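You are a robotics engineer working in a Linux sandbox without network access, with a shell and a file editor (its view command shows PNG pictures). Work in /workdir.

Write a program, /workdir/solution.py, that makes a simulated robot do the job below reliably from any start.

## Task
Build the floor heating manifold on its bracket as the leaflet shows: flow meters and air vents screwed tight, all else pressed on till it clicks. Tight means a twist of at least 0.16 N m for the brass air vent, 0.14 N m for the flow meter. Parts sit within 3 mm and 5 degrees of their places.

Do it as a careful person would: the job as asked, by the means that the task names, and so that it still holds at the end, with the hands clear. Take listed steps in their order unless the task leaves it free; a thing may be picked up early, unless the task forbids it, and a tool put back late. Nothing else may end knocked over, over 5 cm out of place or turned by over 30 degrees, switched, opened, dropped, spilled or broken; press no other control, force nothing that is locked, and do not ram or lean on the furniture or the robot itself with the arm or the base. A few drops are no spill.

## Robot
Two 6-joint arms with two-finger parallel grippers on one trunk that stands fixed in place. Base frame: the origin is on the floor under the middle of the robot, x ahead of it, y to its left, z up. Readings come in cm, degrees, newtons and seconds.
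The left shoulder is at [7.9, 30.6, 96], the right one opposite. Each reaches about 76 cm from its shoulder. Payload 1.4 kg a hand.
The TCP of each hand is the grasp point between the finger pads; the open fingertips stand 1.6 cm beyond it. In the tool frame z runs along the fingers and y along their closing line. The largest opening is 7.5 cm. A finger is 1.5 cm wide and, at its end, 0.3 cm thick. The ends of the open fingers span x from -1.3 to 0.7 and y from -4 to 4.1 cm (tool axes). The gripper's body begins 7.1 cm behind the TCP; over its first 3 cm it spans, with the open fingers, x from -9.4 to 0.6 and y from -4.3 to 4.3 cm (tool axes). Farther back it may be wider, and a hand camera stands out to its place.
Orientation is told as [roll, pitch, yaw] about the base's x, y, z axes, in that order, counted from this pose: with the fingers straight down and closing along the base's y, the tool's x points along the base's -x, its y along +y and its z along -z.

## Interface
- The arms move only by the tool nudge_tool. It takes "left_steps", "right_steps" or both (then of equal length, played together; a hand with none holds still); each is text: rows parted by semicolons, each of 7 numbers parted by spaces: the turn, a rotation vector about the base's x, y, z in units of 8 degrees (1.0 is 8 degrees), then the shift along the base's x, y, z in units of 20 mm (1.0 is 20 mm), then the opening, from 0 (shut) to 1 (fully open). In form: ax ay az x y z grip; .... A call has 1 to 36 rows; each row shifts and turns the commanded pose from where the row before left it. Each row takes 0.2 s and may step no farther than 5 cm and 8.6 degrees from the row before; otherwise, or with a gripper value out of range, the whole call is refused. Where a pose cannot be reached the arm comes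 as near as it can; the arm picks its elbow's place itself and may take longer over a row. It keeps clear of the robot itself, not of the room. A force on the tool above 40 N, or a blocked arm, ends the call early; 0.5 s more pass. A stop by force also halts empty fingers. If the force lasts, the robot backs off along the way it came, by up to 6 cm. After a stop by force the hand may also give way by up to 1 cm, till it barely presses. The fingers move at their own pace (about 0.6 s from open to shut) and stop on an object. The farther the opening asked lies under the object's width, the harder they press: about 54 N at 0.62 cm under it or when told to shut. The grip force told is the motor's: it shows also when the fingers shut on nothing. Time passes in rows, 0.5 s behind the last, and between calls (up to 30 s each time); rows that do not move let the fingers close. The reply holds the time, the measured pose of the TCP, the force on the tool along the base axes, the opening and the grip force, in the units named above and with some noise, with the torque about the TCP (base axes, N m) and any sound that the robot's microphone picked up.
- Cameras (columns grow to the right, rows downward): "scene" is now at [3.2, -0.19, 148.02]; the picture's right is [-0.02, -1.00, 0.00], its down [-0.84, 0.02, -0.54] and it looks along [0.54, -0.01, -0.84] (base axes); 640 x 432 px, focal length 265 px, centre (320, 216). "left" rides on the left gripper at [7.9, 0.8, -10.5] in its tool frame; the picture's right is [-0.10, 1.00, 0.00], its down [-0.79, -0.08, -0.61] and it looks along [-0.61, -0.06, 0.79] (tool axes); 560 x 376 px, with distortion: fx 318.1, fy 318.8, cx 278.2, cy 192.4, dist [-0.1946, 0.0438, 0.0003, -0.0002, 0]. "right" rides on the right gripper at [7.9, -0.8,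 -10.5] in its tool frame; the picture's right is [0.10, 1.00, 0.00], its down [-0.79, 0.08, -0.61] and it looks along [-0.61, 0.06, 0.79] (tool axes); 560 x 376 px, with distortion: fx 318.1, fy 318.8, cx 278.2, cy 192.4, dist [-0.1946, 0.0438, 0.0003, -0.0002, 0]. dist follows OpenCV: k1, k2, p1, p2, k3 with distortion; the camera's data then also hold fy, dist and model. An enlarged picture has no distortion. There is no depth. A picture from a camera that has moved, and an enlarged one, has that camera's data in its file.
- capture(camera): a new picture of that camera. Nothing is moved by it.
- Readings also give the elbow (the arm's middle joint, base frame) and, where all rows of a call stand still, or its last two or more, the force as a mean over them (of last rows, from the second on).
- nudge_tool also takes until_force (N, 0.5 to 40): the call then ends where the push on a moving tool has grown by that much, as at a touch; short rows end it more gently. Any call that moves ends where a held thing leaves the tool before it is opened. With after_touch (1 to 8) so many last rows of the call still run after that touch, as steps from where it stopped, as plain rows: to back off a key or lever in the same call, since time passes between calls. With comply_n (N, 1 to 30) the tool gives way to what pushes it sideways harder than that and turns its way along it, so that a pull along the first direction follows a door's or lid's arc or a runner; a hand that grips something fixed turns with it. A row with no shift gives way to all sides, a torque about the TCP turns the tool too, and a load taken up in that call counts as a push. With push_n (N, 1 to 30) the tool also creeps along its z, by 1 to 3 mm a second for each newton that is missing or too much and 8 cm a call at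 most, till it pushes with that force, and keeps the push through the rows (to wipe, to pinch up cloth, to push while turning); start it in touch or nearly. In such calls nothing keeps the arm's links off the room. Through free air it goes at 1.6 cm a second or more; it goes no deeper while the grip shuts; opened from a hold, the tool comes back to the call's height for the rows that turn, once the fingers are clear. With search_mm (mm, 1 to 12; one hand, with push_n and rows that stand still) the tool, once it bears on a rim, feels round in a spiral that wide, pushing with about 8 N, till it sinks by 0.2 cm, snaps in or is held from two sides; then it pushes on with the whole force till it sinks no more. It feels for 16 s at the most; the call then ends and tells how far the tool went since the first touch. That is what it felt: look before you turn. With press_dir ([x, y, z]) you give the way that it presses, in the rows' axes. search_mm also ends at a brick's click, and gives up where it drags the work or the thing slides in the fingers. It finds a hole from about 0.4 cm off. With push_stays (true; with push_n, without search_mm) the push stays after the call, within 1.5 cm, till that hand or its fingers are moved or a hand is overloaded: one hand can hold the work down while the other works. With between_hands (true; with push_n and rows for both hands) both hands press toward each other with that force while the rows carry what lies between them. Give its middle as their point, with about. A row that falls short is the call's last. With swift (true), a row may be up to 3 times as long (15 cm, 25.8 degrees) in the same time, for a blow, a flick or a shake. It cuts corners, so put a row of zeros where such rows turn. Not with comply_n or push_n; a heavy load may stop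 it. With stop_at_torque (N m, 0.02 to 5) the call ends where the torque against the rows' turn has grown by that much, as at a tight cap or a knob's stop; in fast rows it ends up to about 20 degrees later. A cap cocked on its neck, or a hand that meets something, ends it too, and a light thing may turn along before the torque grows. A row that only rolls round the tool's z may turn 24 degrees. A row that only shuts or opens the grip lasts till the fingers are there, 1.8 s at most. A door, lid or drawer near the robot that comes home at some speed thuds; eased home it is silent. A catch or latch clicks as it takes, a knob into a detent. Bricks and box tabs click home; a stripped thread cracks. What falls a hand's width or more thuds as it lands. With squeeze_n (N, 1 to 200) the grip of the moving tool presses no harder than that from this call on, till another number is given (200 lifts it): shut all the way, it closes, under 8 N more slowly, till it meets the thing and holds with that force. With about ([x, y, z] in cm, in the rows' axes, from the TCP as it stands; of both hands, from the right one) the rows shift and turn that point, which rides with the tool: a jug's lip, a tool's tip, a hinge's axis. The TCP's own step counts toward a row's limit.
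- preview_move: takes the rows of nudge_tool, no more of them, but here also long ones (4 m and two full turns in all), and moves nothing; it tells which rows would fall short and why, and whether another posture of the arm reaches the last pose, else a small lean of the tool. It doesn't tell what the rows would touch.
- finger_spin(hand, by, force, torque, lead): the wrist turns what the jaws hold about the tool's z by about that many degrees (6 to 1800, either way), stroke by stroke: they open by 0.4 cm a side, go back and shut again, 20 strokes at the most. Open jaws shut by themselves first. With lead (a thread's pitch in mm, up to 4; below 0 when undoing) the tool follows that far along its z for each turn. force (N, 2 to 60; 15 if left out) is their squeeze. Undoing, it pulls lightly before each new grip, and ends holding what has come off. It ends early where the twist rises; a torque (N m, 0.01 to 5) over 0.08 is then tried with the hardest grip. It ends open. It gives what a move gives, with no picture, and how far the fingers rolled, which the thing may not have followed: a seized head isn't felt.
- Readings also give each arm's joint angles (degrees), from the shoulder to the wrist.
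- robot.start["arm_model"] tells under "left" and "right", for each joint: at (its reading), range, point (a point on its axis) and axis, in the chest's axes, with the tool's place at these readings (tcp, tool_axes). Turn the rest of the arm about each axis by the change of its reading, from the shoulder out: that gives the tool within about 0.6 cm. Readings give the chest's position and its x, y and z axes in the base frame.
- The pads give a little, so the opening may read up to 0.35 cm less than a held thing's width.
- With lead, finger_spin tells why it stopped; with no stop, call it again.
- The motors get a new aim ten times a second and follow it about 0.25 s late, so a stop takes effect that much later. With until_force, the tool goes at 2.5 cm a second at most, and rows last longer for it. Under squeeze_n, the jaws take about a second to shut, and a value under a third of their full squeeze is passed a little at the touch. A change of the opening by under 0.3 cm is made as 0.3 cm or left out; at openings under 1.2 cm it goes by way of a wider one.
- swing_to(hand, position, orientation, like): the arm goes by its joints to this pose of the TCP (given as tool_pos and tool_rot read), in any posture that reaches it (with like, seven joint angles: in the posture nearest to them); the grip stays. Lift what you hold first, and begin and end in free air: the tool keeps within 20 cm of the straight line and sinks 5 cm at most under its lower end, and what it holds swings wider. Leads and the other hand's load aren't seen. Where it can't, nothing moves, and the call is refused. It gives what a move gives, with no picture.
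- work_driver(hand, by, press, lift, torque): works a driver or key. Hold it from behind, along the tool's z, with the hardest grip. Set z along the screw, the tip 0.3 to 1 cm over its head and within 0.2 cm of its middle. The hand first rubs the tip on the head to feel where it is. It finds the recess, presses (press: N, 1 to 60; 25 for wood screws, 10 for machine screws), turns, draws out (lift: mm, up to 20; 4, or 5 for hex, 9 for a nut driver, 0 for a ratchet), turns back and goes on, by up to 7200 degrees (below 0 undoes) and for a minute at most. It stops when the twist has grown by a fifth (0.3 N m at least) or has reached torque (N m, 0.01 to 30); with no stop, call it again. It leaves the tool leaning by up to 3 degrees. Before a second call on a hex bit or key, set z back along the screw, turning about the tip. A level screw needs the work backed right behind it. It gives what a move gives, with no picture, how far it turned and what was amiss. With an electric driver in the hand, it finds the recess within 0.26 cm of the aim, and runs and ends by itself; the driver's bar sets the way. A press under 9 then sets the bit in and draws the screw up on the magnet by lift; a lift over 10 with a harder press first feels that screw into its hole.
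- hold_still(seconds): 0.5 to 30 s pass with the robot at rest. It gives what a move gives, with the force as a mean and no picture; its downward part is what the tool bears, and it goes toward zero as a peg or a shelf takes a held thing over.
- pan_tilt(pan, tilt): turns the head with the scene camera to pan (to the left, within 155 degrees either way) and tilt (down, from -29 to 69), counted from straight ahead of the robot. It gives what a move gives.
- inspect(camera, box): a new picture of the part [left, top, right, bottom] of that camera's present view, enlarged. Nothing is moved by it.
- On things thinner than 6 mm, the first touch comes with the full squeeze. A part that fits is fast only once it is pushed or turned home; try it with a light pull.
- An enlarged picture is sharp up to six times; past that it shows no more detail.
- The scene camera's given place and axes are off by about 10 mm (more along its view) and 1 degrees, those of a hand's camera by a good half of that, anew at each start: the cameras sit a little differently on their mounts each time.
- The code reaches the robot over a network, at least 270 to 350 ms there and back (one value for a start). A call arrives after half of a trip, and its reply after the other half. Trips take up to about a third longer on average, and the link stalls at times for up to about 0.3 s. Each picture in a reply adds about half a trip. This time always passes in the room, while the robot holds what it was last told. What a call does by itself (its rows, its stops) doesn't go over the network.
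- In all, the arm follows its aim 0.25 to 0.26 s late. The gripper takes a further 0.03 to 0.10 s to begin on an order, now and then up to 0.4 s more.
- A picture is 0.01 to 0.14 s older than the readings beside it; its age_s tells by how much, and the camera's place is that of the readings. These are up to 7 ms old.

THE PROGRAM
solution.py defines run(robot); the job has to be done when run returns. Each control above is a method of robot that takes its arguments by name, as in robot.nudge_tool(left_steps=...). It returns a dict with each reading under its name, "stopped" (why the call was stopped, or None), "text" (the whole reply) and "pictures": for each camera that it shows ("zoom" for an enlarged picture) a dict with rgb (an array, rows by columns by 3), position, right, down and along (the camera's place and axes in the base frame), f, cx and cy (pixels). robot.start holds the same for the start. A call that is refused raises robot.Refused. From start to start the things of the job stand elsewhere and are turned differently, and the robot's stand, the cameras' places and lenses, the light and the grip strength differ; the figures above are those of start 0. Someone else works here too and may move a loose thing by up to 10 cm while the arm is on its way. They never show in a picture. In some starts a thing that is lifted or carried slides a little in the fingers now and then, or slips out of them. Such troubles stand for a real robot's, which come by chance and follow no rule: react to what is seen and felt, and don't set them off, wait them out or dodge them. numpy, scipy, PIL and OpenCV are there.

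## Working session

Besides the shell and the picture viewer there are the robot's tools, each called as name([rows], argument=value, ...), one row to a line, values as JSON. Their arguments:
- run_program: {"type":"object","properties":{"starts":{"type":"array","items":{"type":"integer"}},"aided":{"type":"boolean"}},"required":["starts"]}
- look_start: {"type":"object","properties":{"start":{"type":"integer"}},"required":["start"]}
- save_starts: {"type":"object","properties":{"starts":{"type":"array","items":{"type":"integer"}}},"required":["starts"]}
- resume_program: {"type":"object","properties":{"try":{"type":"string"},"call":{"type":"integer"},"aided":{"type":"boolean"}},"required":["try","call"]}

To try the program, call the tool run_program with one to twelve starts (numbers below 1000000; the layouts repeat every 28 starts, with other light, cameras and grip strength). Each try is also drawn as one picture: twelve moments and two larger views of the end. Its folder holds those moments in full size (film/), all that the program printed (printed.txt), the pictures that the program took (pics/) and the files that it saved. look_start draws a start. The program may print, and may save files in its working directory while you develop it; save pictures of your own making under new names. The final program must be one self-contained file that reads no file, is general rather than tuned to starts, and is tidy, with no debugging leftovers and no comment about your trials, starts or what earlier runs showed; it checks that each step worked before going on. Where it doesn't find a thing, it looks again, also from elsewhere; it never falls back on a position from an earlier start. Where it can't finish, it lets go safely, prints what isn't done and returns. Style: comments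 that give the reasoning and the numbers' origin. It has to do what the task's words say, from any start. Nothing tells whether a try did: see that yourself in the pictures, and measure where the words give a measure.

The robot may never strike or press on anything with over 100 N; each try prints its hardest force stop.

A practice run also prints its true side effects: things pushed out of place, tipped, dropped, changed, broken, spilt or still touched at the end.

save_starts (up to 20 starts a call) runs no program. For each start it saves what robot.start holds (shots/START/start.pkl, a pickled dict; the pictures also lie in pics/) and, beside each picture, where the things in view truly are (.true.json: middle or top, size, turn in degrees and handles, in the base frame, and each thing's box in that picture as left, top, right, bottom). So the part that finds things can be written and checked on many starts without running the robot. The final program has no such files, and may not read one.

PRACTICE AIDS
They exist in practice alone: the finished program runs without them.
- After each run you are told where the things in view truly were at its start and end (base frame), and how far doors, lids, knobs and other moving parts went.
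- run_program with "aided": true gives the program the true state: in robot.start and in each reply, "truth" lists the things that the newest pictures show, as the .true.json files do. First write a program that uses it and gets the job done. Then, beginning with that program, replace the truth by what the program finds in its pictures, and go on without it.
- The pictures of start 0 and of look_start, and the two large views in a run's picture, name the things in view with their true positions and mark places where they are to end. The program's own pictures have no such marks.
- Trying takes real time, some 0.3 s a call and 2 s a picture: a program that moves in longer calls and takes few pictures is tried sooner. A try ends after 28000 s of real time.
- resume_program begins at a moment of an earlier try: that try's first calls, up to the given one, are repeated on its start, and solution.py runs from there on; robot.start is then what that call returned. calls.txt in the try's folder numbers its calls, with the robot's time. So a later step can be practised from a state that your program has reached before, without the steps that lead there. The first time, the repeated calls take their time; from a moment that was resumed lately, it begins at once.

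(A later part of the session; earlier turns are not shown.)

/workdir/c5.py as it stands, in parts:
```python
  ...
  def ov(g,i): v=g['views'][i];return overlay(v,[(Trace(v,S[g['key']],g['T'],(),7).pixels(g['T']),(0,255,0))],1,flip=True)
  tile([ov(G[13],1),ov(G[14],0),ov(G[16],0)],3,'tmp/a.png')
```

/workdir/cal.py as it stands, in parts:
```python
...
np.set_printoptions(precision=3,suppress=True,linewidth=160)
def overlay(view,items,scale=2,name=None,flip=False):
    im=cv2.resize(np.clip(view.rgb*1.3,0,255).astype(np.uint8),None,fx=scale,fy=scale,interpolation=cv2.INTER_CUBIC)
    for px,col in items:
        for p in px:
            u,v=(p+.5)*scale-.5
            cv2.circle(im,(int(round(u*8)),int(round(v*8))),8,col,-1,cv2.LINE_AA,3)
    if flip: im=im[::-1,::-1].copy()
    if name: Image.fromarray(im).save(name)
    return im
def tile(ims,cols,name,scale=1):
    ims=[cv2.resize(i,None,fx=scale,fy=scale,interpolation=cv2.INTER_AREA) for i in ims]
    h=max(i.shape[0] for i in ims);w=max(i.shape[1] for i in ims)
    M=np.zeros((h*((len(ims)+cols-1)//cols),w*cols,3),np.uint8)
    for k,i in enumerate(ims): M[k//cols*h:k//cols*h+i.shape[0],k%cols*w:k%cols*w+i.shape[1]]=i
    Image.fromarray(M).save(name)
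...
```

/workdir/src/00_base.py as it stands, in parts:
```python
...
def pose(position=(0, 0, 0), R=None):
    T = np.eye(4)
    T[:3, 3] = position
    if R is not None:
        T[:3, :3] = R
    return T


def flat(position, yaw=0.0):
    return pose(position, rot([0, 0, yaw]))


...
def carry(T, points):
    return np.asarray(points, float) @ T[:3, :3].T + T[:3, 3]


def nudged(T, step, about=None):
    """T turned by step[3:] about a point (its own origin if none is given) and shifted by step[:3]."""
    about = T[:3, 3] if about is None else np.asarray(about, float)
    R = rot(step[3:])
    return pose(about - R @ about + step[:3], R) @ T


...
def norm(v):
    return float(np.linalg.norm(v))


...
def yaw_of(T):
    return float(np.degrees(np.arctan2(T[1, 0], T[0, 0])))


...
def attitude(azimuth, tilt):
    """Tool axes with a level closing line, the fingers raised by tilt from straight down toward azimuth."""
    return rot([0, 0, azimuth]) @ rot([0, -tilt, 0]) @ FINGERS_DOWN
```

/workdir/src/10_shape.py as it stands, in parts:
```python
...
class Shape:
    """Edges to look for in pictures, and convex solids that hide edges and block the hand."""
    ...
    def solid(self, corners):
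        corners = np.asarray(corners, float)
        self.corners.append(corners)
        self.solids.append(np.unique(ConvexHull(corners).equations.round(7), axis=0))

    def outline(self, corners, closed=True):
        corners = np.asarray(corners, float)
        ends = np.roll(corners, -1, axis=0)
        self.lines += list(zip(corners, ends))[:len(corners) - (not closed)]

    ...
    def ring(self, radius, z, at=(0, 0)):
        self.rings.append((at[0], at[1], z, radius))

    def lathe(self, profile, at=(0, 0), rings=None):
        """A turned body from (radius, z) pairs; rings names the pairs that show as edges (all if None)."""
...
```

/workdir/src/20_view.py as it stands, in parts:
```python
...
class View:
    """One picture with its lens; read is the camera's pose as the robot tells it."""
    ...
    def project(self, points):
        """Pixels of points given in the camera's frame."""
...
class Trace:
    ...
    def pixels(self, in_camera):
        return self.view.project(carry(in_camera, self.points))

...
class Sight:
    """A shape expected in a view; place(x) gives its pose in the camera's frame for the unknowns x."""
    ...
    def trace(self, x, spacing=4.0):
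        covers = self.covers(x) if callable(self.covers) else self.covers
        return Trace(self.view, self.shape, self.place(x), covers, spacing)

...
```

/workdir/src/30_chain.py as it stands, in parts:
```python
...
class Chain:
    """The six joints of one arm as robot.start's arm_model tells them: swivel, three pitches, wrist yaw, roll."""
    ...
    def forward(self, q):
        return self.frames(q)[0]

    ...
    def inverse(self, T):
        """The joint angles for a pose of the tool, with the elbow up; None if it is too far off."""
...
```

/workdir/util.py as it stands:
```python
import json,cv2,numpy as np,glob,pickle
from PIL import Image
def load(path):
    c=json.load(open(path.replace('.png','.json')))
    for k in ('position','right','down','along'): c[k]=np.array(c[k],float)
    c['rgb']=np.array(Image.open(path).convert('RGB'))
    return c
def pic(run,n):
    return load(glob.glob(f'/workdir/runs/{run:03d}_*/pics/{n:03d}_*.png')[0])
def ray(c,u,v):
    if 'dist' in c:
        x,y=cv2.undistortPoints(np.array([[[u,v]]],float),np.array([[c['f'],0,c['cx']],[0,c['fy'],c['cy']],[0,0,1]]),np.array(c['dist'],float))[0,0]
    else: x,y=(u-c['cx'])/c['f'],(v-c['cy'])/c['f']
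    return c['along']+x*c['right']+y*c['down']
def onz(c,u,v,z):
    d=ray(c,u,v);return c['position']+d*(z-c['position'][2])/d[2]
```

View /workdir/tmp/m.png

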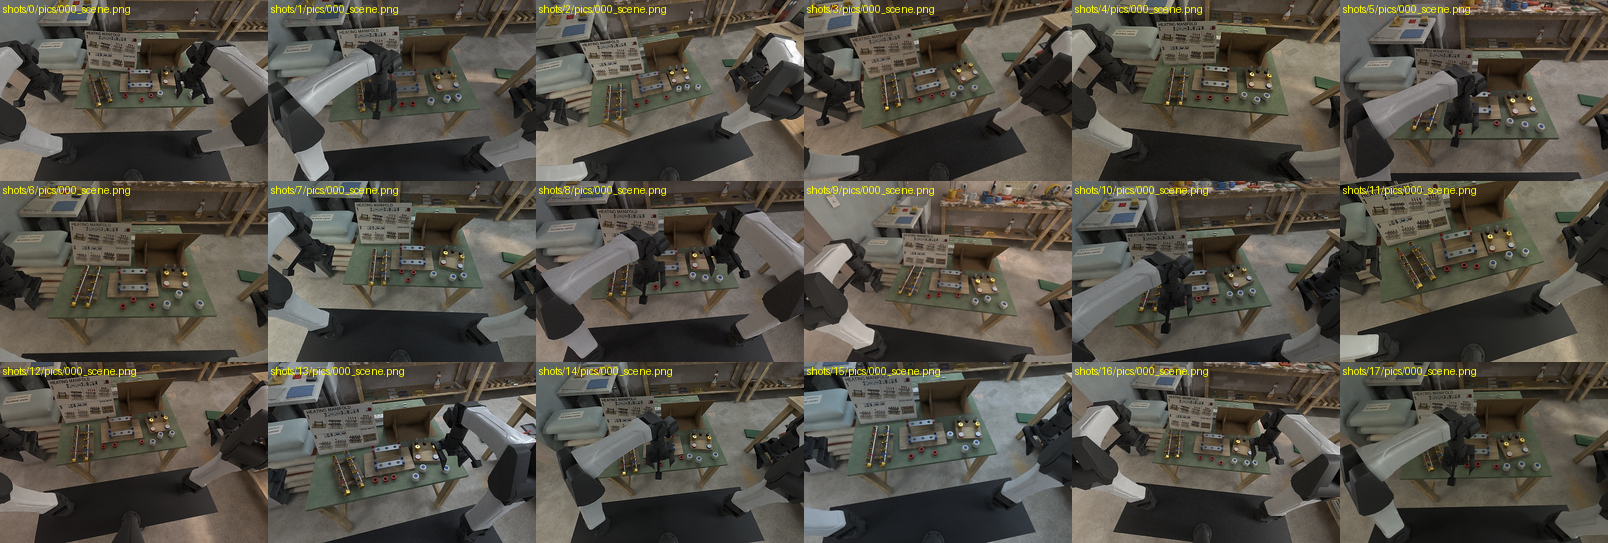

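```bash
cd /workdir; cat > devarm.py <<'EOF'
import pickle,time
np.set_printoptions(precision=2,suppress=True,linewidth=200)
class A:
    def __init__(s,robot,side):
        s.rb=robot;s.side=side;s.r=robot.start
        s.C=Chain(robot.start['arm_model'][side],np.array(robot.start['chest position']));s.sync();s.g=min(1,s.r[side+'_gripper_width']/7.5);s.log=[]
    def T(s): return pose(s.r[s.side+'_tool_pos'],Rotation.from_euler('xyz',s.r[s.side+'_tool_rot'],degrees=True).as_matrix()@FINGERS_DOWN)
    def q(s): return s.C.inverse(s.T())
    def sync(s): s.aim=s.q()
    def play(s,qs,g=None,still=0,tag='',**kw):
        if g is not None:s.g=g
        Ts=[s.C.forward(q) for q in [s.aim]+list(qs)]
        rows=[]
        for a,b in zip(Ts,Ts[1:]):
            d=gap(b,a);rows.append(' '.join('%.5f'%x for x in np.r_[d[3:]/8,d[:3]/2,s.g]))
        rows+=['0 0 0 0 0 0 %.4f'%s.g]*still
        if len(qs): s.aim=qs[-1]
        while rows:
            s.r=s.rb.nudge_tool(**{s.side+'_steps':';'.join(rows[:36])},**kw);rows=rows[36:]
            if s.r['stopped']: print(s.r['stopped']);break
        s.rec(tag)
    def rec(s,tag):
        r=s.r;k=s.side
        s.log.append(dict(tag=tag,aim=s.aim.copy(),q=s.q(),T=s.T(),F=r.get(k+'_mean force',r[k+'_force']),M=r[k+'_torque'],t=r['time'],st=r['stopped'],w=r[k+'_gripper_width'],ff=r[k+'_finger_force']))
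        if tag and tag[0]!='_': print(tag,r['time'],'dq',s.aim-s.q(),'p',r[k+'_tool_pos'],r[k+'_tool_rot'],np.array(s.log[-1]['F']),r[k+'_torque'],r[k+'_gripper_width'],r[k+'_finger_force'],[l for l in r['text'].split('\n') if not l.startswith(('left','right','chest','head','time','stop'))])
    def jgo(s,q,v=4,w=8,**kw):
        n=1
        while True:
            qs=[s.aim+(q-s.aim)*i/n for i in range(n+1)];Ts=[s.C.forward(x) for x in qs]
            D=np.array([gap(b,a) for a,b in zip(Ts,Ts[1:])])
            if np.linalg.norm(D[:,:3],axis=1).max()<v and np.linalg.norm(D[:,3:],axis=1).max()<w:break
            n+=1
        s.play(qs[1:],**kw)
    def to(s,p,az,tilt,**kw): s.jgo(s.C.inverse(pose(p,attitude(az,tilt))),**kw)
    def line(s,d,v=2,**kw):
        T=s.C.forward(s.aim);n=int(np.ceil(norm(d)/v))
        s.play([s.C.inverse(nudged(T,np.r_[np.array(d)*i/n,0,0,0])) for i in range(1,n+1)],**kw)
def zoomat(robot,name,view,P,k):
    u,v=view.project(carry(inv(view.read),P));w=view.width/k/2;h=view.height/k/2
    u=np.clip(u,w,view.width-w);v=np.clip(v,h,view.height-h)
    return robot.inspect(camera=name,box=[int(u-w),int(v-h),int(u+w),int(v+h)])
EOF
cat > exp.py <<'EOF'
def run(robot):
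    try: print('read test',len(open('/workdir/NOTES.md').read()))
    except Exception as e: print('no read',e)
    R=A(robot,'right');L=A(robot,'left');t0=time.time()
    L.to([28,44,100],30,10);R.to([25,-48,100],-40,10)
    robot.pan_tilt(pan=-5,tilt=55)
    v=View(robot.capture(camera='scene')['pictures']['scene'])
    k=v.width/v.focal[0]
    zoomat(robot,'scene',v,[57,-6,77],k*2.3)
    for y in (26,-5,-35): zoomat(robot,'scene',v,[53,y,76],k*1.6)
    print('real',time.time()-t0)
    R.to([50,-14,97],20,40,g=.5);R.to([60,-8,92],20,50,tag='start')
    for n,sg in ((7,1),(14,-1),(14,1)):
        for i in range(n): R.play([R.aim+sg*.15*np.array([1,1,-1,1,1,1])],tag='_stair')
    R.r=robot.hold_still(seconds=.5);R.rec('hold');R.r=robot.hold_still(seconds=3);R.rec('hold')
    rng=np.random.default_rng(1);c=R.aim.copy()
    for i in range(10):
        R.jgo(c+rng.normal(size=6)*1.5,tag='_rand');R.r=robot.hold_still(seconds=.5);R.rec('_hold')
    print('real',time.time()-t0)
    for p,az,t in (([60,-8,92],20,50),([60,-4,90],0,60),([60,-4,90],-20,62),([60,-6,90],60,62),([50,-14,88],50,50),([50,-14,88],-20,50),([50,0,86],20,35),([47,-8,90],20,15),([45,-20,88],30,45),([45,-20,86],70,50),([40,-8,86],20,45),([58,-20,90],40,50),([60,-8,92],20,50)):
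        if R.C.inverse(pose(p,attitude(az,t))) is None: print('far',p);continue
        R.line([0,0,3]);R.to(np.array(p)+[0,0,3],az,t);R.line([0,0,-3],tag='_pic');robot.capture(camera='right')
    print('real',time.time()-t0)
    pickle.dump(R.log,open('log.pkl','wb'))
EOF
cat src/[0-3]*.py devarm.py exp.py > solution.py
```

```text
(no output)
```

run_program(starts=[0,5], aided=true)

```text
start 0: the program ran to its end; ended at 138 s after 119 calls; force stops 0; side effects: none; picture: runs/010_start0/film.png
truly, at the start (base frame, cm): red flow bar middle [49.3, 28.2, 78.3], turned 23.0 degrees; blue return bar middle [52.4, 20.8, 78.3], turned 23.0 degrees; flow meter middle [68.7, -28.8, 78.6], turned -97.0 degrees; flow meter middle [68.0, -34.7, 78.6], turned -97.0 degrees; flow meter middle [67.2, -40.7, 78.6], turned -97.0 degrees; red locking collar middle [45.2, 4.8, 74.9], turned -81.0 degrees; red locking collar middle [41.5, -7.4, 74.9], turned -108.0 degrees; red locking collar middle [44.7, -14.5, 74.9], turned -66.0 degrees; brass air vent middle [62.7, -28.1, 78.3], turned -97.0 degrees; brass air vent middle [61.3, -40.0, 78.3], turned -97.0 degrees; white valve head middle [44.8, -20.9, 76.7], turned -63.0 degrees; white valve head middle [46.9, -34.9, 76.7], turned -100.0 degrees; white valve head middle [43.7, -44.6, 76.7], turned -88.0 degrees; red thermometer middle [56.2, -27.3, 75.8], turned -97.0 degrees; blue thermometer middle [54.8, -39.2, 75.8], turned -97.0 degrees; bar rest middle [51.5, 24.8, 75.3], turned -67.0 degrees
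truly, at the end (base frame, cm): red flow bar middle [49.3, 28.2, 78.3], turned 23.0 degrees; blue return bar middle [52.4, 20.8, 78.3], turned 23.0 degrees; flow meter middle [68.7, -28.8, 78.6], turned -97.0 degrees; flow meter middle [68.0, -34.7, 78.6], turned -97.0 degrees; flow meter middle [67.2, -40.7, 78.6], turned -97.0 degrees; red locking collar middle [45.2, 4.8, 74.9], turned -81.0 degrees; red locking collar middle [41.5, -7.4, 74.9], turned -108.0 degrees; red locking collar middle [44.7, -14.5, 74.9], turned -66.0 degrees; brass air vent middle [62.7, -28.1, 78.3], turned -97.0 degrees; brass air vent middle [61.3, -40.0, 78.3], turned -97.0 degrees; white valve head middle [44.8, -20.9, 76.7], turned -63.0 degrees; white valve head middle [46.9, -34.9, 76.7], turned -100.0 degrees; white valve head middle [43.7, -44.6, 76.7], turned -88.0 degrees; red thermometer middle [56.2, -27.3, 75.8], turned -97.0 degrees; blue thermometer middle [54.8, -39.2, 75.8], turned -97.0 degrees; drilled parts block middle [61.7, -34.0, 75.1], turned -97.0 degrees
read test 2504
real 6.764286518096924
start 12.6 dq [-0.09  0.15  0.26 -1.4   0.24  0.5 ] p [59.64, -8.02, 91.95] [-0.4, -49.0, 20.9] [-0.5 -0.8  0.9] [-0.03, 0.06, 0.03] 3.8 0.1 []
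hold 49.0 dq [0.18 0.18 0.11 0.45 0.57 0.54] p [59.92, -7.18, 91.79] [0.1, -49.7, 20.1] [-0.93 -0.76  0.61] [-0.03, 0.01, 0.05] 3.8 0.1 []
hold 52.8 dq [ 0.16  0.19 -0.    0.55  0.56  0.53] p [59.9, -7.17, 91.75] [0.1, -49.7, 20.1] [-0.95 -0.45  0.37] [0.01, -0.02, 0.03] 3.8 0.1 []
real 54.73788404464722
real 105.94244337081909

start 5: the program ran to its end; ended at 151 s after 119 calls; force stops 0; side effects: none; picture: runs/010_start5/film.png
truly, at the start (base frame, cm): red flow bar middle [54.1, 33.0, 78.3], turned -6.0 degrees; blue return bar middle [53.3, 25.0, 78.3], turned -6.0 degrees; flow meter middle [64.8, -25.0, 78.6], turned -81.0 degrees; flow meter middle [65.7, -31.0, 78.6], turned -81.0 degrees; flow meter middle [66.6, -36.9, 78.6], turned -81.0 degrees; red locking collar middle [39.6, 8.2, 74.9], turned -91.0 degrees; red locking collar middle [45.1, -14.2, 74.9], turned -80.0 degrees; red locking collar middle [43.9, -1.6, 74.9], turned -109.0 degrees; brass air vent middle [58.8, -25.9, 78.3], turned -81.0 degrees; brass air vent middle [60.6, -37.8, 78.3], turned -81.0 degrees; white valve head middle [44.4, -21.7, 76.7], turned -109.0 degrees; white valve head middle [42.2, -29.9, 76.7], turned -81.0 degrees; white valve head middle [40.8, -39.0, 76.7], turned -89.0 degrees; red thermometer middle [52.4, -26.9, 75.8], turned -81.0 degrees; blue thermometer middle [54.2, -38.8, 75.8], turned -81.0 degrees; bar rest middle [54.5, 28.9, 75.3], turned -96.0 degrees
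truly, at the end (base frame, cm): red flow bar middle [54.1, 33.0, 78.3], turned -6.0 degrees; blue return bar middle [53.3, 25.0, 78.3], turned -6.0 degrees; flow meter middle [64.8, -25.0, 78.6], turned -81.0 degrees; flow meter middle [65.7, -31.0, 78.6], turned -81.0 degrees; flow meter middle [66.6, -36.9, 78.6], turned -81.0 degrees; red locking collar middle [39.6, 8.2, 74.9], turned -91.0 degrees; red locking collar middle [45.1, -14.2, 74.9], turned -80.0 degrees; red locking collar middle [43.9, -1.6, 74.9], turned -109.0 degrees; brass air vent middle [58.8, -25.9, 78.3], turned -81.0 degrees; brass air vent middle [60.6, -37.8, 78.3], turned -81.0 degrees; white valve head middle [44.4, -21.7, 76.7], turned -109.0 degrees; white valve head middle [42.2, -29.9, 76.7], turned -81.0 degrees; white valve head middle [40.8, -39.0, 76.7], turned -89.0 degrees; red thermometer middle [52.4, -26.9, 75.8], turned -81.0 degrees; blue thermometer middle [54.2, -38.8, 75.8], turned -81.0 degrees; drilled parts block middle [59.5, -31.9, 75.1], turned -81.0 degrees
read test 2504
real 8.234910488128662
start 14.8 dq [ 0.05  0.41 -0.28 -1.61  0.83  0.65] p [59.37, -8.11, 91.77] [0.0, -48.5, 21.0] [-3.4 -1.7  0.2] [0.01, 0.05, 0.01] 3.81 0.3 []
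hold 54.2 dq [ 0.07  0.22 -0.09  0.5   0.6   0.73] p [59.82, -7.11, 91.71] [-0.1, -49.6, 20.5] [-2.66 -1.77 -0.1 ] [0.0, 0.01, 0.07] 3.81 0.1 []
hold 58.3 dq [0.06 0.17 0.03 0.44 0.59 0.72] p [59.84, -7.09, 91.72] [-0.1, -49.6, 20.5] [-2.11 -1.33  0.01] [0.03, 0.0, 0.05] 3.81 0.1 []
real 58.42489767074585
real 113.03296375274658
```

```bash
cd /workdir; ls -l --time-style=full-iso runs/010_start*/log.pkl runs/010_start*/printed.txt solution.py; cat > t2.py <<'EOF'
import pickle,numpy as np
np.set_printoptions(precision=2,suppress=True,linewidth=200)
import matplotlib; matplotlib.use('Agg')
import matplotlib.pyplot as plt
f,ax=plt.subplots(2,6,figsize=(16,6))
for k,st in enumerate((0,5)):
    L=pickle.load(open(f'runs/010_start{st}/log.pkl','rb'))
    S=[l for l in L if l['tag'] in('_stair','start')]
    a=np.array([l['aim'] for l in S]);q=np.array([l['q'] for l in S])
    for j in range(6): ax[k,j].plot(a[:,j]-a[0,j],q[:,j]-a[0,j],'.-');ax[k,j].grid()
    for l,m in zip(L,L[1:]):
        if m['tag'] in('_rand','_hold') : print(m['tag'],m['aim']-l['aim'],m['aim']-m['q'])
plt.tight_layout();plt.savefig('tmp/a.png',dpi=80)
EOF
python t2.py
```

```text
-rw-r--r-- 1 agent agent 43045 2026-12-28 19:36:05.145846058 +0000 runs/010_start0/log.pkl
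-rw-r--r-- 1 agent agent   512 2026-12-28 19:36:05.142545146 +0000 runs/010_start0/printed.txt
-rw-r--r-- 1 agent agent 43045 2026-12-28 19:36:14.275853483 +0000 runs/010_start5/log.pkl
-rw-r--r-- 1 agent agent   512 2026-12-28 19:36:14.270545582 +0000 runs/010_start5/printed.txt
-rw-r--r-- 1 agent agent 25135 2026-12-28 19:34:03.130539313 +0000 solution.pyTraceback (most recent call last):
  File "/workdir/t2.py", line 3, in <module>
    import matplotlib; matplotlib.use('Agg')
    ^^^^^^^^^^^^^^^^^
ModuleNotFoundError: No module named 'matplotlib'
```

```bash
cd /workdir; cat > t2.py <<'EOF'
import pickle,numpy as np
np.set_printoptions(precision=2,suppress=True,linewidth=200,formatter={'float':'{:5.2f}'.format})
LL=[pickle.load(open(f'runs/010_start{st}/log.pkl','rb')) for st in (0,5)]
for i,(l,m) in enumerate(zip(*LL)):
    if l['tag'] in('_stair','start') and i%2==0: print(i,np.round((l['aim']-LL[0][2]['aim'])[0],2),l['aim']-l['q'],m['aim']-m['q'])
    if l['tag'] in('_rand','_hold') and i<52: print(l['tag'],l['aim']-LL[0][i-1]['aim'],l['aim']-l['q'],m['aim']-m['q'])
    if l['tag'] in('_pic',): print(l['tag'],l['aim']-LL[0][i-1]['aim'],l['aim']-l['q'],m['aim']-m['q'])
EOF
python t2.py
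```

```text
2 0.0 [-0.09  0.15  0.26 -1.40  0.24  0.50] [ 0.05  0.41 -0.28 -1.61  0.83  0.65]
4 0.3 [ 0.03  0.43 -0.43 -0.19  0.49  0.69] [ 0.09  0.28 -0.36 -0.21  0.77  0.66]
6 0.6 [-0.06  0.32 -0.18  0.14  0.16  0.55] [ 0.07  0.10  0.19  0.00  0.43  0.44]
8 0.9 [ 0.08  0.26  0.01  0.32  0.49  0.62] [ 0.20  0.42 -0.38  0.25  0.62  0.62]
10 0.9 [ 0.00  0.20 -0.03  0.31  0.36  0.50] [ 0.10  0.20 -0.12  0.31  0.60  0.36]
12 0.6 [-0.07 -0.06  0.29  0.05  0.07  0.22] [ 0.02 -0.04 -0.14 -0.02  0.33  0.06]
14 0.3 [-0.06 -0.21 -0.24 -0.17 -0.04  0.03] [-0.05 -0.28  0.01 -0.43  0.14 -0.16]
16 0.0 [-0.15 -0.48  0.27 -0.50 -0.42 -0.32] [-0.04 -0.56  0.32 -0.67 -0.08 -0.39]
18 -0.3 [-0.08 -0.48  0.46 -0.89 -0.37 -0.57] [-0.03 -0.42  0.21 -0.80 -0.33 -0.28]
20 -0.6 [-0.07 -0.35  0.03 -0.68 -0.47 -0.59] [-0.07 -0.55  0.44 -0.89 -0.44 -0.40]
22 -0.9 [-0.18 -0.54  0.34 -0.89 -0.62 -0.76] [-0.06 -0.75  0.68 -1.02 -0.51 -0.50]
24 -0.9 [ 0.06 -0.30 -0.17 -0.41 -0.12 -0.41] [-0.11 -0.51  0.29 -0.67 -0.55 -0.52]
26 -0.6 [-0.08 -0.11  0.20 -0.17 -0.03 -0.19] [ 0.07 -0.20 -0.13 -0.16 -0.19 -0.16]
28 -0.3 [ 0.06  0.15 -0.15  0.21  0.30  0.14] [ 0.05  0.02 -0.17  0.15 -0.09  0.06]
30 0.0 [ 0.11  0.26 -0.12  0.57  0.47  0.35] [ 0.03  0.34 -0.53  0.49  0.20  0.35]
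32 0.3 [ 0.14  0.19  0.02  0.40  0.66  0.53] [ 0.23  0.41 -0.48  0.78  0.47  0.46]
34 0.6 [ 0.21  0.28 -0.11  0.44  0.86  0.74] [ 0.11  0.39 -0.41  0.92  0.50  0.62]
36 0.9 [ 0.10  0.09  0.16  0.43  0.37  0.44] [ 0.15  0.34 -0.10  0.35  0.62  0.73]
_rand [ 0.52  1.23  0.50 -1.95  1.36  0.67] [ 0.13  0.00  0.55 -1.41  0.66  0.51] [ 0.09  0.31  0.28 -1.13  0.84  0.70]
_hold [ 0.00  0.00  0.00  0.00  0.00  0.00] [ 0.14 -0.02  0.52 -1.26  0.58  0.45] [ 0.06  0.18  0.38 -0.83  0.45  0.56]
_rand [-1.32 -0.36  0.05  2.40 -1.32  0.15] [-0.10 -0.28  0.32  0.60 -0.51  0.55] [-0.00 -0.09  0.24  0.68 -0.52  0.56]
_hold [ 0.00  0.00  0.00  0.00  0.00  0.00] [-0.08 -0.24  0.27  0.51 -0.49  0.56] [-0.02 -0.01  0.14  0.40 -0.52  0.53]
_rand [-0.30 -1.12 -1.27  0.46  0.02 -1.26] [-0.05 -0.69  0.34  0.27 -0.31 -0.60] [-0.01 -0.24 -0.26  0.53 -0.21 -0.50]
_hold [ 0.00  0.00  0.00  0.00  0.00  0.00] [-0.02 -0.74  0.64 -0.17 -0.21 -0.53] [-0.02 -0.26 -0.11  0.19 -0.31 -0.53]
_rand [-0.07 -0.14  0.74 -1.31  1.88  1.95] [-0.10 -0.39  0.03 -0.78  0.72  0.74] [ 0.04 -0.21 -0.38 -0.46  0.85  0.78]
_hold [ 0.00  0.00  0.00  0.00  0.00  0.00] [-0.08 -0.35 -0.03 -0.48  0.59  0.58] [ 0.10 -0.22 -0.35 -0.18  0.67  0.57]
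_rand [-2.89 -2.45 -0.27 -0.22 -1.62 -1.18] [-0.13 -0.52  0.35 -0.59 -0.68 -0.35] [ 0.33 -0.02 -0.60 -0.23 -0.47 -0.20]
_hold [ 0.00  0.00  0.00  0.00  0.00  0.00] [-0.09 -0.51  0.41 -0.66 -0.73 -0.39] [ 0.40 -0.02 -0.50 -0.32 -0.16 -0.03]
_rand [ 7.24  1.17 -0.30  3.70  0.65  0.67] [ 0.01  0.38 -0.10  1.11 -0.08  0.14] [-0.26  1.01 -0.69  0.57  0.09  0.05]
_hold [ 0.00  0.00  0.00  0.00  0.00  0.00] [-0.03  0.29 -0.12  0.61 -0.03  0.20] [-0.10  1.06 -0.78  0.52  0.22  0.15]
_pic [-0.00  1.34  4.72 -6.07 -0.00 -0.00] [-0.04  0.26  0.33 -1.68  0.20 -0.33] [ 0.03  0.61 -0.11 -1.49  0.43 -0.21]
_pic [-0.00  2.27  3.29 -5.56 -0.00 -0.00] [ 0.04  0.48 -0.24 -1.06  0.65  0.47] [ 0.06  0.26 -0.27 -0.87  0.81  0.40]
_pic [-0.00  1.65  3.98 -5.63 -0.00 -0.00] [-0.03  0.29  0.33 -1.45  0.36  0.58] [ 0.08  0.64 -0.48 -0.54  0.66  0.86]
_pic [-0.00  2.24  3.28 -5.52 -0.00 -0.01] [-0.01  0.22  0.62 -2.01 -0.59 -0.36] [ 0.07  0.43  0.07 -1.40 -0.59 -0.23]
_pic [-0.00  3.06  3.38 -6.44 -0.00 -0.00] [ 0.08  0.16  0.25 -1.47  0.81 -0.23] [-0.03  0.44 -0.03 -1.62  0.61 -0.11]
_pic [-0.00  2.80  3.47 -6.27 -0.00 -0.00] [ 0.02  0.26  0.42 -1.76  0.63  0.31] [ 0.15  0.39  0.29 -1.64  0.59  0.39]
_pic [-0.00  1.82  3.95 -5.77 -0.00 -0.00] [-0.05  0.21  0.37 -1.56 -0.59 -0.44] [ 0.02  0.30  0.11 -1.10 -0.30 -0.18]
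_pic [-0.00 -0.02  6.85 -6.83 -0.00 -0.00] [-0.05  0.25  0.20 -1.12 -0.47 -0.66] [ 0.18  0.49 -0.28 -0.96 -0.30 -0.05]
_pic [-0.00  3.49  3.86 -7.35 -0.00 -0.00] [-0.22  0.29  0.00 -1.27 -0.73 -0.58] [-0.12  0.64 -0.48 -1.39 -0.55 -0.37]
_pic [-0.00  3.27  3.25 -6.51 -0.00 -0.01] [-0.18  0.29 -0.08 -0.67 -0.84 -0.84] [ 0.02  0.50 -0.00 -1.33 -0.57 -0.18]
_pic [-0.00  4.09  3.35 -7.44 -0.00 -0.00] [-0.17  0.28  0.08 -1.43  0.30  0.39] [ 0.07  0.61 -0.24 -1.39  0.59  0.50]
_pic [-0.00  2.07  3.94 -6.00 -0.00 -0.00] [-0.04  0.27  0.15 -1.21 -0.61 -0.66] [-0.03  0.00  0.62 -1.57 -0.53 -0.39]
_pic [-0.00  1.34  4.72 -6.07 -0.00 -0.00] [-0.04  0.23  0.13 -1.44  0.45  0.33] [-0.13  0.82 -0.70 -1.01  0.48  0.28]
```

```bash
cd /workdir; cat > t2.py <<'EOF'
import glob,pickle,time
for f in sorted(glob.glob('src/[0-3]*.py')): exec(open(f).read())
np.set_printoptions(precision=2,suppress=True,linewidth=200,formatter={'float':'{:5.2f}'.format})
for st in (0,):
    S=pickle.load(open(f'shots/{st}/start.pkl','rb'));C=Chain(S['arm_model']['right'],np.array(S['chest position']))
    L=pickle.load(open(f'runs/010_start{st}/log.pkl','rb'))
    for i,l in enumerate(L[2:42]):
        print(l['tag'],gap(l['T'],L[2]['T']),gap(C.forward(l['aim']),l['T']),np.array(l['F']),np.array(l['M']))
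EOF
python t2.py; sed -n 20,30p runs/010_start0/calls.txt | cut -c1-200
```

```text
start [ 0.00  0.00  0.00  0.00  0.00  0.00] [ 0.36  0.02  0.05  0.59 -0.84 -0.60] [-0.50 -0.80  0.90] [-0.03  0.06  0.03]
_stair [ 0.10  0.07 -0.05  0.18 -0.47 -0.00] [ 0.22  0.06  0.02  0.38 -0.24 -0.66] [ 0.30  0.60  1.20] [-0.02  0.04 -0.01]
_stair [ 0.05  0.22 -0.05  0.24 -0.44  0.08] [ 0.23  0.03 -0.07  0.27 -0.12 -0.79] [-0.20  0.30  0.70] [ 0.00  0.04 -0.01]
_stair [ 0.12  0.47  0.02  0.25 -0.65 -0.20] [ 0.12 -0.11 -0.22  0.22  0.23 -0.58] [-3.10 -1.00  0.60] [-0.03  0.02  0.05]
_stair [ 0.16  0.53 -0.05  0.25 -0.65 -0.30] [ 0.03 -0.06 -0.23  0.18  0.37 -0.54] [-1.60 -1.20  0.20] [-0.01 -0.03 -0.01]
_stair [ 0.21  0.68 -0.09  0.37 -0.61 -0.25] [-0.06 -0.10 -0.27  0.02  0.46 -0.65] [-3.10 -1.50 -0.30] [ 0.02 -0.02  0.04]
_stair [ 0.22  0.76 -0.10  0.43 -0.59 -0.27] [-0.11 -0.06 -0.34 -0.09  0.57 -0.69] [-2.40 -0.70  1.00] [ 0.00 -0.03 -0.01]
_stair [ 0.14  0.89 -0.20  0.43 -0.59 -0.27] [-0.08 -0.08 -0.33 -0.13  0.71 -0.75] [-0.70 -0.50  0.60] [-0.01  0.00  0.00]
_stair [ 0.18  0.80 -0.19  0.39 -0.49 -0.37] [-0.07 -0.10 -0.25 -0.05  0.48 -0.59] [-0.90 -0.50  1.20] [-0.01  0.04  0.00]
_stair [ 0.22  0.69 -0.17  0.43 -0.59 -0.47] [-0.07 -0.11 -0.19 -0.04  0.44 -0.43] [-2.50 -0.80  0.60] [ 0.06 -0.02  0.02]
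_stair [ 0.29  0.60 -0.12  0.43 -0.59 -0.57] [-0.10 -0.13 -0.16  0.00  0.30 -0.27] [-2.10 -1.10  0.00] [ 0.05 -0.03  0.00]
_stair [ 0.32  0.53 -0.06  0.46 -0.68 -0.57] [-0.08 -0.17 -0.14  0.01  0.25 -0.21] [-3.50  0.00 -0.10] [ 0.04 -0.05  0.00]
_stair [ 0.10  0.22 -0.53  0.22 -0.03 -0.67] [ 0.18  0.03  0.41  0.29 -0.54 -0.05] [ 1.50  1.10 -0.10] [-0.02  0.06 -0.01]
_stair [ 0.16  0.10 -0.48  0.22 -0.03 -0.87] [ 0.16  0.03  0.45  0.33 -0.68  0.21] [ 0.90 -0.20 -0.40] [ 0.00  0.03 -0.05]
_stair [ 0.26  0.04 -0.37  0.29 -0.21 -0.97] [ 0.10 -0.02  0.42  0.30 -0.63  0.38] [ 0.50 -0.20 -0.70] [-0.01 -0.02  0.01]
_stair [ 0.34 -0.10 -0.25  0.32 -0.31 -1.07] [ 0.06  0.00  0.38  0.30 -0.68  0.54] [ 0.90  0.40 -1.00] [ 0.00  0.03 -0.01]
_stair [ 0.32 -0.24 -0.17  0.51 -0.24 -1.05] [ 0.12  0.03  0.38  0.15 -0.89  0.57] [ 3.10  0.80  0.70] [ 0.01  0.03 -0.03]
_stair [ 0.32 -0.28 -0.09  0.42 -0.38 -1.00] [ 0.16 -0.04  0.39  0.28 -0.89  0.58] [ 2.20  1.20 -0.60] [ 0.02  0.04 -0.01]
_stair [ 0.31 -0.54 -0.12  0.51 -0.45 -1.02] [ 0.21  0.10  0.50  0.22 -0.97  0.67] [ 2.60  1.80 -0.20] [-0.02  0.01 -0.07]
_stair [ 0.35 -0.56 -0.07  0.55 -0.54 -1.02] [ 0.21  0.01  0.53  0.22 -1.01  0.73] [ 0.60  0.40 -0.30] [ 0.01  0.05 -0.01]
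_stair [ 0.41 -0.68  0.01  0.58 -0.64 -1.02] [ 0.19  0.01  0.54  0.22 -1.07  0.79] [-0.10  0.80 -1.10] [-0.02  0.02 -0.03]
_stair [ 0.46 -0.87  0.13  0.71 -0.80 -0.74] [ 0.18  0.09  0.50  0.13 -1.04  0.57] [ 2.80  1.50  0.20] [ 0.01  0.04 -0.03]
_stair [ 0.41 -0.81  0.02  0.71 -0.80 -0.64] [ 0.19  0.14  0.53  0.10 -0.90  0.41] [ 2.90  1.20 -1.00] [-0.04  0.02 -0.02]
_stair [ 0.37 -0.61  0.06  0.75 -0.89 -0.44] [ 0.19  0.06  0.40  0.03 -0.66  0.15] [ 0.00 -0.30 -1.60] [-0.01 -0.03  0.00]
_stair [ 0.51 -0.35  0.36  0.83 -1.29 -0.42] [ 0.01 -0.09  0.02 -0.08 -0.12  0.07] [ 0.40  0.40 -0.50] [-0.04  0.01  0.01]
_stair [ 0.49 -0.29  0.35  0.83 -1.29 -0.32] [-0.01 -0.03 -0.05 -0.12  0.02 -0.09] [-1.00 -0.40 -0.50] [ 0.01 -0.02  0.02]
_stair [ 0.45 -0.19  0.32  0.83 -1.29 -0.22] [-0.01 -0.02 -0.11 -0.16  0.17 -0.25] [-1.50 -0.60  0.60] [ 0.00  0.01  0.03]
_stair [ 0.38 -0.07  0.28  0.77 -1.31 -0.09] [ 0.02 -0.03 -0.15 -0.14  0.33 -0.44] [-0.40 -0.40  1.30] [-0.01 -0.01  0.00]
_stair [ 0.50  0.08  0.38  0.90 -1.48 -0.12] [-0.14 -0.06 -0.33 -0.30  0.64 -0.48] [-3.40 -1.80  0.30] [ 0.04 -0.05  0.00]
_stair [ 0.46  0.18  0.37  0.96 -1.45 -0.04] [-0.14 -0.05 -0.40 -0.40  0.76 -0.61] [-1.10 -0.10 -0.20] [ 0.05 -0.04  0.02]
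_stair [ 0.42  0.31  0.19  0.76 -1.10 -0.02] [-0.14 -0.06 -0.31 -0.25  0.54 -0.70] [-3.10 -1.90 -0.50] [ 0.05 -0.02  0.00]
_stair [ 0.35  0.42  0.18  0.73 -1.01  0.08] [-0.11 -0.06 -0.38 -0.25  0.59 -0.86] [ 0.10 -0.80  0.40] [-0.01 -0.03  0.04]
_stair [ 0.31  0.50  0.03  0.66 -0.82  0.08] [-0.12 -0.03 -0.31 -0.23  0.54 -0.92] [-3.50 -0.60 -0.20] [-0.02 -0.03  0.02]
_stair [ 0.25  0.71 -0.06  0.41 -0.91 -0.32] [-0.10 -0.13 -0.30 -0.02  0.76 -0.58] [-1.90 -2.30  0.40] [-0.01 -0.07  0.01]
_stair [ 0.32  0.76 -0.13  0.52 -0.66 -0.50] [-0.21 -0.06 -0.31 -0.18  0.65 -0.47] [-3.10 -2.10 -0.10] [ 0.04 -0.02  0.04]
_stair [ 0.29  0.81 -0.15  0.49 -0.56 -0.50] [-0.23  0.00 -0.38 -0.19  0.69 -0.53] [-1.00  0.10  0.70] [ 0.00 -0.03 -0.01]
hold [ 0.28  0.84 -0.16  0.55 -0.54 -0.42] [-0.22 -0.03 -0.37 -0.25  0.67 -0.61] [-0.93 -0.76  0.61] [-0.03  0.01  0.05]
hold [ 0.26  0.85 -0.20  0.55 -0.54 -0.42] [-0.20 -0.04 -0.33 -0.25  0.67 -0.61] [-0.95 -0.45  0.37] [ 0.01 -0.02  0.03]
_rand [ 0.07  1.04 -1.55 -0.27  0.54 -1.28] [ 0.21  0.07 -0.00  0.31 -0.83 -0.70] [-1.50 -0.80  0.00] [ 0.00  0.01  0.05]
_hold [ 0.11  1.03 -1.55 -0.23  0.45 -1.38] [ 0.17  0.08 -0.00  0.28 -0.74 -0.60] [-2.18 -1.32  0.51] [-0.01  0.03  0.02]
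20 22.7 s nudge_tool
21 23.7 s nudge_tool
22 24.8 s nudge_tool
23 25.8 s nudge_tool
24 26.8 s nudge_tool
25 27.8 s nudge_tool
26 28.8 s nudge_tool
27 29.8 s nudge_tool
28 30.8 s nudge_tool
29 31.8 s nudge_tool
30 32.8 s nudge_tool
```

```bash
cd /workdir; cat > src/25_models.py <<'EOF'


# ---------------------------------------------------------------- the kit and the hands, measured from enlarged pictures

TABLE = 74.0                                    # the table's top
BOARD = 1.1                                     # the thickness of the bracket's board
BLOCK = 2.2                                     # the height of the drilled block with the small parts
RAILS = {'blue': (0.0, 0.0, 4.4), 'red': (10.0, 0.0, 8.4)}      # each rail's middle, on the bracket
PORTS = (5.5, 0.0, -5.5)                        # the three circuits along a bar, from the left
POCKET, VENT_PORT = 11.8, -11.8                 # the thermometer's and the vent's places along a bar
BODY = 3.2                                      # a bar's body is this square
OUTLETS = 1.8                                   # and its outlets stand this far out below


def bracket_shape():
    """Origin on the table under the blue rail's middle, x toward the red rail."""
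    shape = Shape()
    shape.box((-4.5, 14.5), (-16, 16), (0, BOARD), 'top')
    for x in (-3, 13):
        for y in (-14.5, 14.5):
            shape.ring(0.38, BOARD, (x, y))
    for x, _, z in RAILS.values():
        shape.box((x - 2, x + 2), (-9.4, 9.4), (z - 0.36, z), 'top bottom')
        for y in PORTS:
            shape.ring(1.04, z, (x, y))
        for ys in ((7.8, 9.4), (-7.8, -9.4)):
            shape.box((x - 1.96, x + 1.96), ys, (BOARD, z - 0.36), 'sides bottom')
            for side in (-1, 1):
                clip = [[(x + side * a, y, z + b) for a, b in ((1.67, 0), (1.67, 1.7), (1.93, 2.2), (2.05, 2.2), (2.05, 0))]
                        for y in ys]
                shape.solid(clip[0] + clip[1])
                for face in clip:
                    shape.outline(face, closed=False)
                for i in (0, 3, 4):
                    shape.outline([clip[0][i], clip[1][i]], closed=False)
    return shape


def bar_shape(colour):
    """Origin under the body's middle, y toward the big nut."""
    shape, half = Shape(), BODY / 2
    shape.box((-half + 0.03, half - 0.03), (-13.9, 13.6), (0, BODY - 0.03), '')
    for y in (-9.0, -8.2, 8.2, 9.0):
        shape.outline([(-half + 0.3, y, BODY), (half - 0.3, y, BODY)], closed=False)
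        for x in (-half, half):
            shape.outline([(x, y, 0.3), (x, y, BODY - 0.3)], closed=False)
    for y in (VENT_PORT,) + (PORTS if colour == 'red' else ()):
        shape.lathe([(1.2, BODY), (1.2, BODY + 0.7), (1.09, BODY + 0.8)], (0, y))
        shape.ring(0.81, BODY + 0.8, (0, y))
    for y in PORTS if colour == 'blue' else ():
        shape.lathe([(1.35, BODY), (1.35, BODY + 1.43), (1.19, BODY + 1.6)], (0, y), rings=(1, 2))
    shape.lathe([(0.81, BODY), (0.81, BODY + 2.1)], (0, POCKET))
    shape.ring(0.5, BODY + 2.1, (0, POCKET))
    nut = [[(1.75 * np.sin(a), y, half + 1.75 * np.cos(a)) for a in np.arange(6) * np.pi / 3] for y in (13.9, 16.15)]
    shape.solid(nut[0] + nut[1])
    for face in nut:
        shape.outline(face)
    for edge in zip(*nut):
        shape.outline(edge, closed=False)
    return shape


def turned_shape(profile, rings=None, marks=()):
    """A small part as (radius, height above its foot) pairs; marks are further circles that show on it."""
    shape = Shape()
    shape.lathe(profile, rings=rings)
    for radius, z in marks:
        shape.ring(radius, z)
    return shape


BRACKET = bracket_shape()
SHAPES = {
    'blue bar': bar_shape('blue'),
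    'red bar': bar_shape('red'),
    'meter': turned_shape([(0.75, 0), (0.75, 0.8), (1.27, 0.8), (1.27, 2.48), (1.18, 2.6), (0.8, 2.6), (0.8, 6.3),
                           (0.68, 6.4)], rings=(0, 2, 3, 4, 5, 7)),
    'vent': turned_shape([(0.75, 0), (0.75, 0.8), (1.2, 0.8), (1.2, 1.8), (1.62, 1.8), (1.62, 4.8), (1.44, 5.0),
                          (0.37, 5.0), (0.37, 5.8)], rings=(0, 4, 5, 6, 7, 8)),
    'collar': turned_shape([(1.6, 0), (1.6, 1.77)], marks=[(0.83, 1.8)]),
    'valve head': turned_shape([(1.95, 0), (1.95, 1.29), (2.0, 1.29), (2.0, 4.78), (1.8, 4.98), (1.04, 4.98), (1.04, 5.4)],
                               rings=(0, 2, 3, 4, 5, 6)),
    'thermometer': turned_shape([(0.3, 0), (0.3, 2.0), (2.0, 2.0), (2.0, 3.1), (1.85, 3.3)], rings=(0, 2, 3, 4),
                                marks=[(1.68, 3.3)]),
}


def finger_shape(width):
    """Both fingers in the tool's frame at this opening, with the edges that the hand's camera sees."""
    shape = Shape()
    for side in (-1, 1):
        def at(points):
            return [(x, side * (width / 2 + y), z) for x, y, z in points]
        shape.outline(at([(0.58, 0.223, 1.45), (0.58, 0.7, -1.19), (0.607, 2.24, -4.95)]), closed=False)
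        shape.outline(at([(0.607, 2.26, -5.25), (0.607, 2.26, -6.2)]), closed=False)
        shape.outline(at([(-0.69, 0, 1.45), (-2.05, 0.03, 0), (-4.11, 0.17, -2.3)]), closed=False)
        shape.outline(at([(0.48, 0.02, 1.6), (0.48, 0.18, 1.6)]), closed=False)
        tip = [(0.5, 0, 1.6), (0.5, 0.2, 1.6), (-0.55, 0, 1.6), (-0.55, 0.2, 1.6)]
        middle = [(0.55, 0, -1.19), (0.55, 0.66, -1.19), (-3.1, 0.1, -1.19), (-3.1, 0.3, -1.19)]
        root = [(0.55, 0, -4.95), (0.55, 2.2, -4.95), (-8.0, 0.3, -4.6), (-8.0, 1.0, -4.6)]
        end = [(x, y, -7.1) for x in (0.55, -9.4) for y in (0, 2.2)]
        for a, b in ((tip, middle), (middle, root), (root, end)):
            shape.solid(at(a + b))
    return shape


def camera_mount(side):
    """The hand camera's pose in the tool's frame, as the robot's description gives it."""
    s = 1 if side == 'left' else -1
    axes = np.array([[-0.10 * s, 0.995, 0], [-0.787, -0.079 * s, -0.612], [-0.609, -0.061 * s, 0.791]]).T
    return pose([7.93, 0.8 * s, -10.5], Rotation.from_matrix(axes).as_matrix())
EOF
cat > lib.py <<'EOF'
import glob,pickle,time,json,sys
for f in sorted(glob.glob('/workdir/src/[0-8]*.py')): exec(compile(open(f).read(),f,'exec'))
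from util import pic,load
from PIL import Image
np.set_printoptions(precision=2,suppress=True,linewidth=200)
_c=open('/workdir/cal.py').read();exec(_c[_c.index('def overlay'):])
def pics(folder,kind=''): return sorted(glob.glob(f'/workdir/runs/{folder}/pics/*{kind}.png'))
def start(st): return pickle.load(open(f'/workdir/shots/{st}/start.pkl','rb'))
EOF
cat > t3.py <<'EOF'
from lib import *
ims=[]
for st,B0 in ((0,flat([52.8,-6.5,74],-.4)),(5,flat([52.8,-6.5,74],0))):
    f=f'010_start{st}';S=start(st);C=Chain(S['arm_model']['right'],np.array(S['chest position']))
    v=View(load(pics(f,'zoom')[0]))
    F=Fit([Sight(v,BRACKET,lambda x:inv(v.read)@nudged(B0,x))],[2,2,.7,1,1,5]);Bh=nudged(B0,F.x);print(F.support,F.x)
    B=flat([Bh[0,3],Bh[1,3],74],yaw_of(Bh))
    v=View(S['pictures']['right']);M0=camera_mount('right');fs=finger_shape(7.51)
    F=Fit([Sight(v,fs,lambda x:nudged(inv(M0),x))],[.5,.5,.5,.6,.6,.6]);M=inv(nudged(inv(M0),F.x));print('mount',F.support,F.x,F.count)
    L=[l for l in pickle.load(open(f'runs/{f}/log.pkl','rb')) if l['tag']=='_pic'];out=[]
    for l,p in zip(L,pics(f,'right')[1:]):
        v=View(load(p));T=l['T'];fs=finger_shape(l['w'])
        Ff=Fit([Sight(v,fs,lambda x:nudged(inv(M),x))],[.2,.2,.2,.01,.01,.01])
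        F=Fit([Sight(v,BRACKET,lambda x:inv(nudged(T,x)@M)@B,[(fs,inv(M),.1)])],[.8,.8,.8,2.5,2.5,2.5])
        print(T[:3,3],round(F.support,2),F.count,F.x,np.sqrt(np.diag(F.cov))[:3],'fing',round(Ff.support,2),Ff.x[:3])
        out.append((l['q'],nudged(T,F.x),F.cov,F.support))
        ims.append(overlay(v,[(F.sights[0].trace(F.x).pixels(F.sights[0].place(F.x)),(0,255,0))],.7,flip=True))
    pickle.dump(out,open(f'tmp/err{st}.pkl','wb'))
tile(ims[:12],4,'tmp/a.png')
EOF
python t3.py
```

```text
0.8693559774274934 [0.46 0.38 0.08 0.39 0.06 0.29]
mount 0.9413105816168383 [ 0.24  0.24  0.32  0.04  0.5  -0.19] 148
[59.59 -8.04 92.03] 0.85 516 [ 0.61  0.22 -0.34  2.85  1.71 -0.82] [0.02 0.02 0.02] fing 0.91 [-0.01 -0.   -0.07]
[59.67 -4.08 89.97] 0.83 724 [ 0.95  0.1  -0.57  2.9   1.42  0.08] [0.02 0.02 0.01] fing 0.92 [-0.01 -0.   -0.07]
[59.75 -4.08 90.14] 0.81 702 [ 1.17  0.04 -0.68  3.04  0.91 -0.13] [0.02 0.02 0.01] fing 0.9 [-0.01  0.   -0.06]
[59.81 -6.17 90.06] 0.81 524 [ 0.58 -0.16 -0.18  2.09  2.93 -0.19] [0.02 0.01 0.01] fing 0.89 [-0.01 -0.   -0.05]
[ 49.57 -13.92  88.01] 0.81 1057 [ 0.51  0.16 -0.03  2.59  2.23 -1.04] [0.01 0.01 0.01] fing 0.89 [-0.01  0.   -0.07]
[ 49.66 -14.04  88.04] 0.84 870 [ 0.92  0.11 -0.51  3.08  0.42 -1.13] [0.01 0.01 0.01] fing 0.83 [-0.01 -0.03  0.07]
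[49.75 -0.3  86.16] 0.84 1117 [ 0.7  -0.   -0.4   2.26  1.85 -1.83] [0.01 0.01 0.01] fing 0.91 [-0.01 -0.   -0.07]
[46.71 -8.21 90.25] 0.84 974 [ 0.6   0.17 -0.25  1.94  1.43 -2.83] [0.01 0.02 0.02] fing 0.87 [-0.01 -0.02 -0.04]
[ 44.6  -20.09  87.88] 0.79 897 [ 0.64  0.36 -0.11  2.99  1.4  -1.19] [0.02 0.01 0.02] fing 0.9 [-0.01 -0.   -0.05]
[ 44.72 -20.07  85.95] 0.76 941 [ 0.59  0.16  0.19  2.52  2.3  -1.68] [0.02 0.02 0.02] fing 0.88 [-0.   -0.01 -0.03]
[39.57 -8.1  85.89] 0.81 913 [ 0.63  0.12 -0.33  2.62  1.81 -0.91] [0.02 0.02 0.02] fing 0.9 [-0.01 -0.01 -0.03]
[ 57.71 -20.12  90.02] 0.81 843 [ 0.53 -0.   -0.08  2.98  1.85 -1.18] [0.02 0.01 0.01] fing 0.86 [-0.01 -0.01 -0.02]
[59.57 -8.02 91.92] 0.85 528 [ 0.59  0.23 -0.32  2.8   1.61 -0.69] [0.02 0.02 0.02] fing 0.9 [-0.01 -0.   -0.07]
0.8582316145291964 [-0.27  5.66 -0.01  0.36  0.77  0.65]
mount 0.9497636335107424 [ 0.81 -0.37  0.08  0.06  0.39 -0.04] 154
[59.5  -8.09 92.12] 0.83 512 [ 0.04  0.6  -0.07 -0.18 -0.5   1.9 ] [0.04 0.01 0.03] fing 0.87 [-0.01 -0.02 -0.  ]
[59.68 -4.04 89.77] 0.81 658 [ 0.07  0.69 -0.22 -0.56  0.31  2.28] [0.02 0.02 0.01] fing 0.85 [-0.   -0.02  0.05]
[59.76 -4.13 90.13] 0.82 572 [ 0.16  0.7  -0.32 -0.3   0.97  2.14] [0.02 0.03 0.01] fing 0.84 [-0.01 -0.05  0.12]
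[59.81 -6.26 90.05] 0.79 624 [ 0.09  0.45 -0.01  0.06 -1.21  1.81] [0.02 0.02 0.01] fing 0.89 [-0.   -0.02  0.01]
[ 49.41 -13.93  88.01] 0.77 963 [ 0.19  0.46  0.17  0.28 -1.15  1.92] [0.01 0.01 0.02] fing 0.85 [-0.   -0.02  0.01]
[ 49.68 -14.16  88.09] 0.78 609 [ 0.16  0.71 -0.21  0.13  0.22  2.06] [0.02 0.01 0.02] fing 0.73 [ 0.   -0.06  0.17]
[49.79 -0.26 86.15] 0.81 1190 [-0.    0.47 -0.18  0.05 -0.15  1.94] [0.01 0.01 0.01] fing 0.89 [-0.   -0.02 -0.  ]
[46.68 -8.43 90.22] 0.78 843 [ 0.24  0.44 -0.11  0.77 -0.25  1.6 ] [0.01 0.02 0.02] fing 0.9 [-0.   -0.02 -0.  ]
[ 44.33 -20.17  87.8 ] 0.78 799 [ 0.34  0.58  0.15  0.15 -1.09  2.1 ] [0.02 0.02 0.03] fing 0.88 [-0.01 -0.01 -0.01]
[ 44.63 -20.16  86.09] 0.75 860 [ 0.43  0.46  0.19  0.61 -1.51  1.5 ] [0.02 0.02 0.02] fing 0.87 [-0.   -0.04  0.06]
[39.52 -8.25 85.93] 0.77 934 [ 0.12  0.53  0.05  0.1  -0.42  2.25] [0.02 0.02 0.02] fing 0.9 [-0.   -0.02  0.01]
[ 57.8  -20.11  90.  ] 0.75 799 [ 0.28  0.29  0.15  0.07 -1.14  1.57] [0.02 0.02 0.02] fing 0.85 [-0.01 -0.01  0.  ]
[59.37 -7.99 92.04] 0.83 523 [ 0.02  0.74 -0.04 -0.18 -0.6   2.17] [0.03 0.01 0.02] fing 0.88 [-0.01 -0.02  0.01]
```

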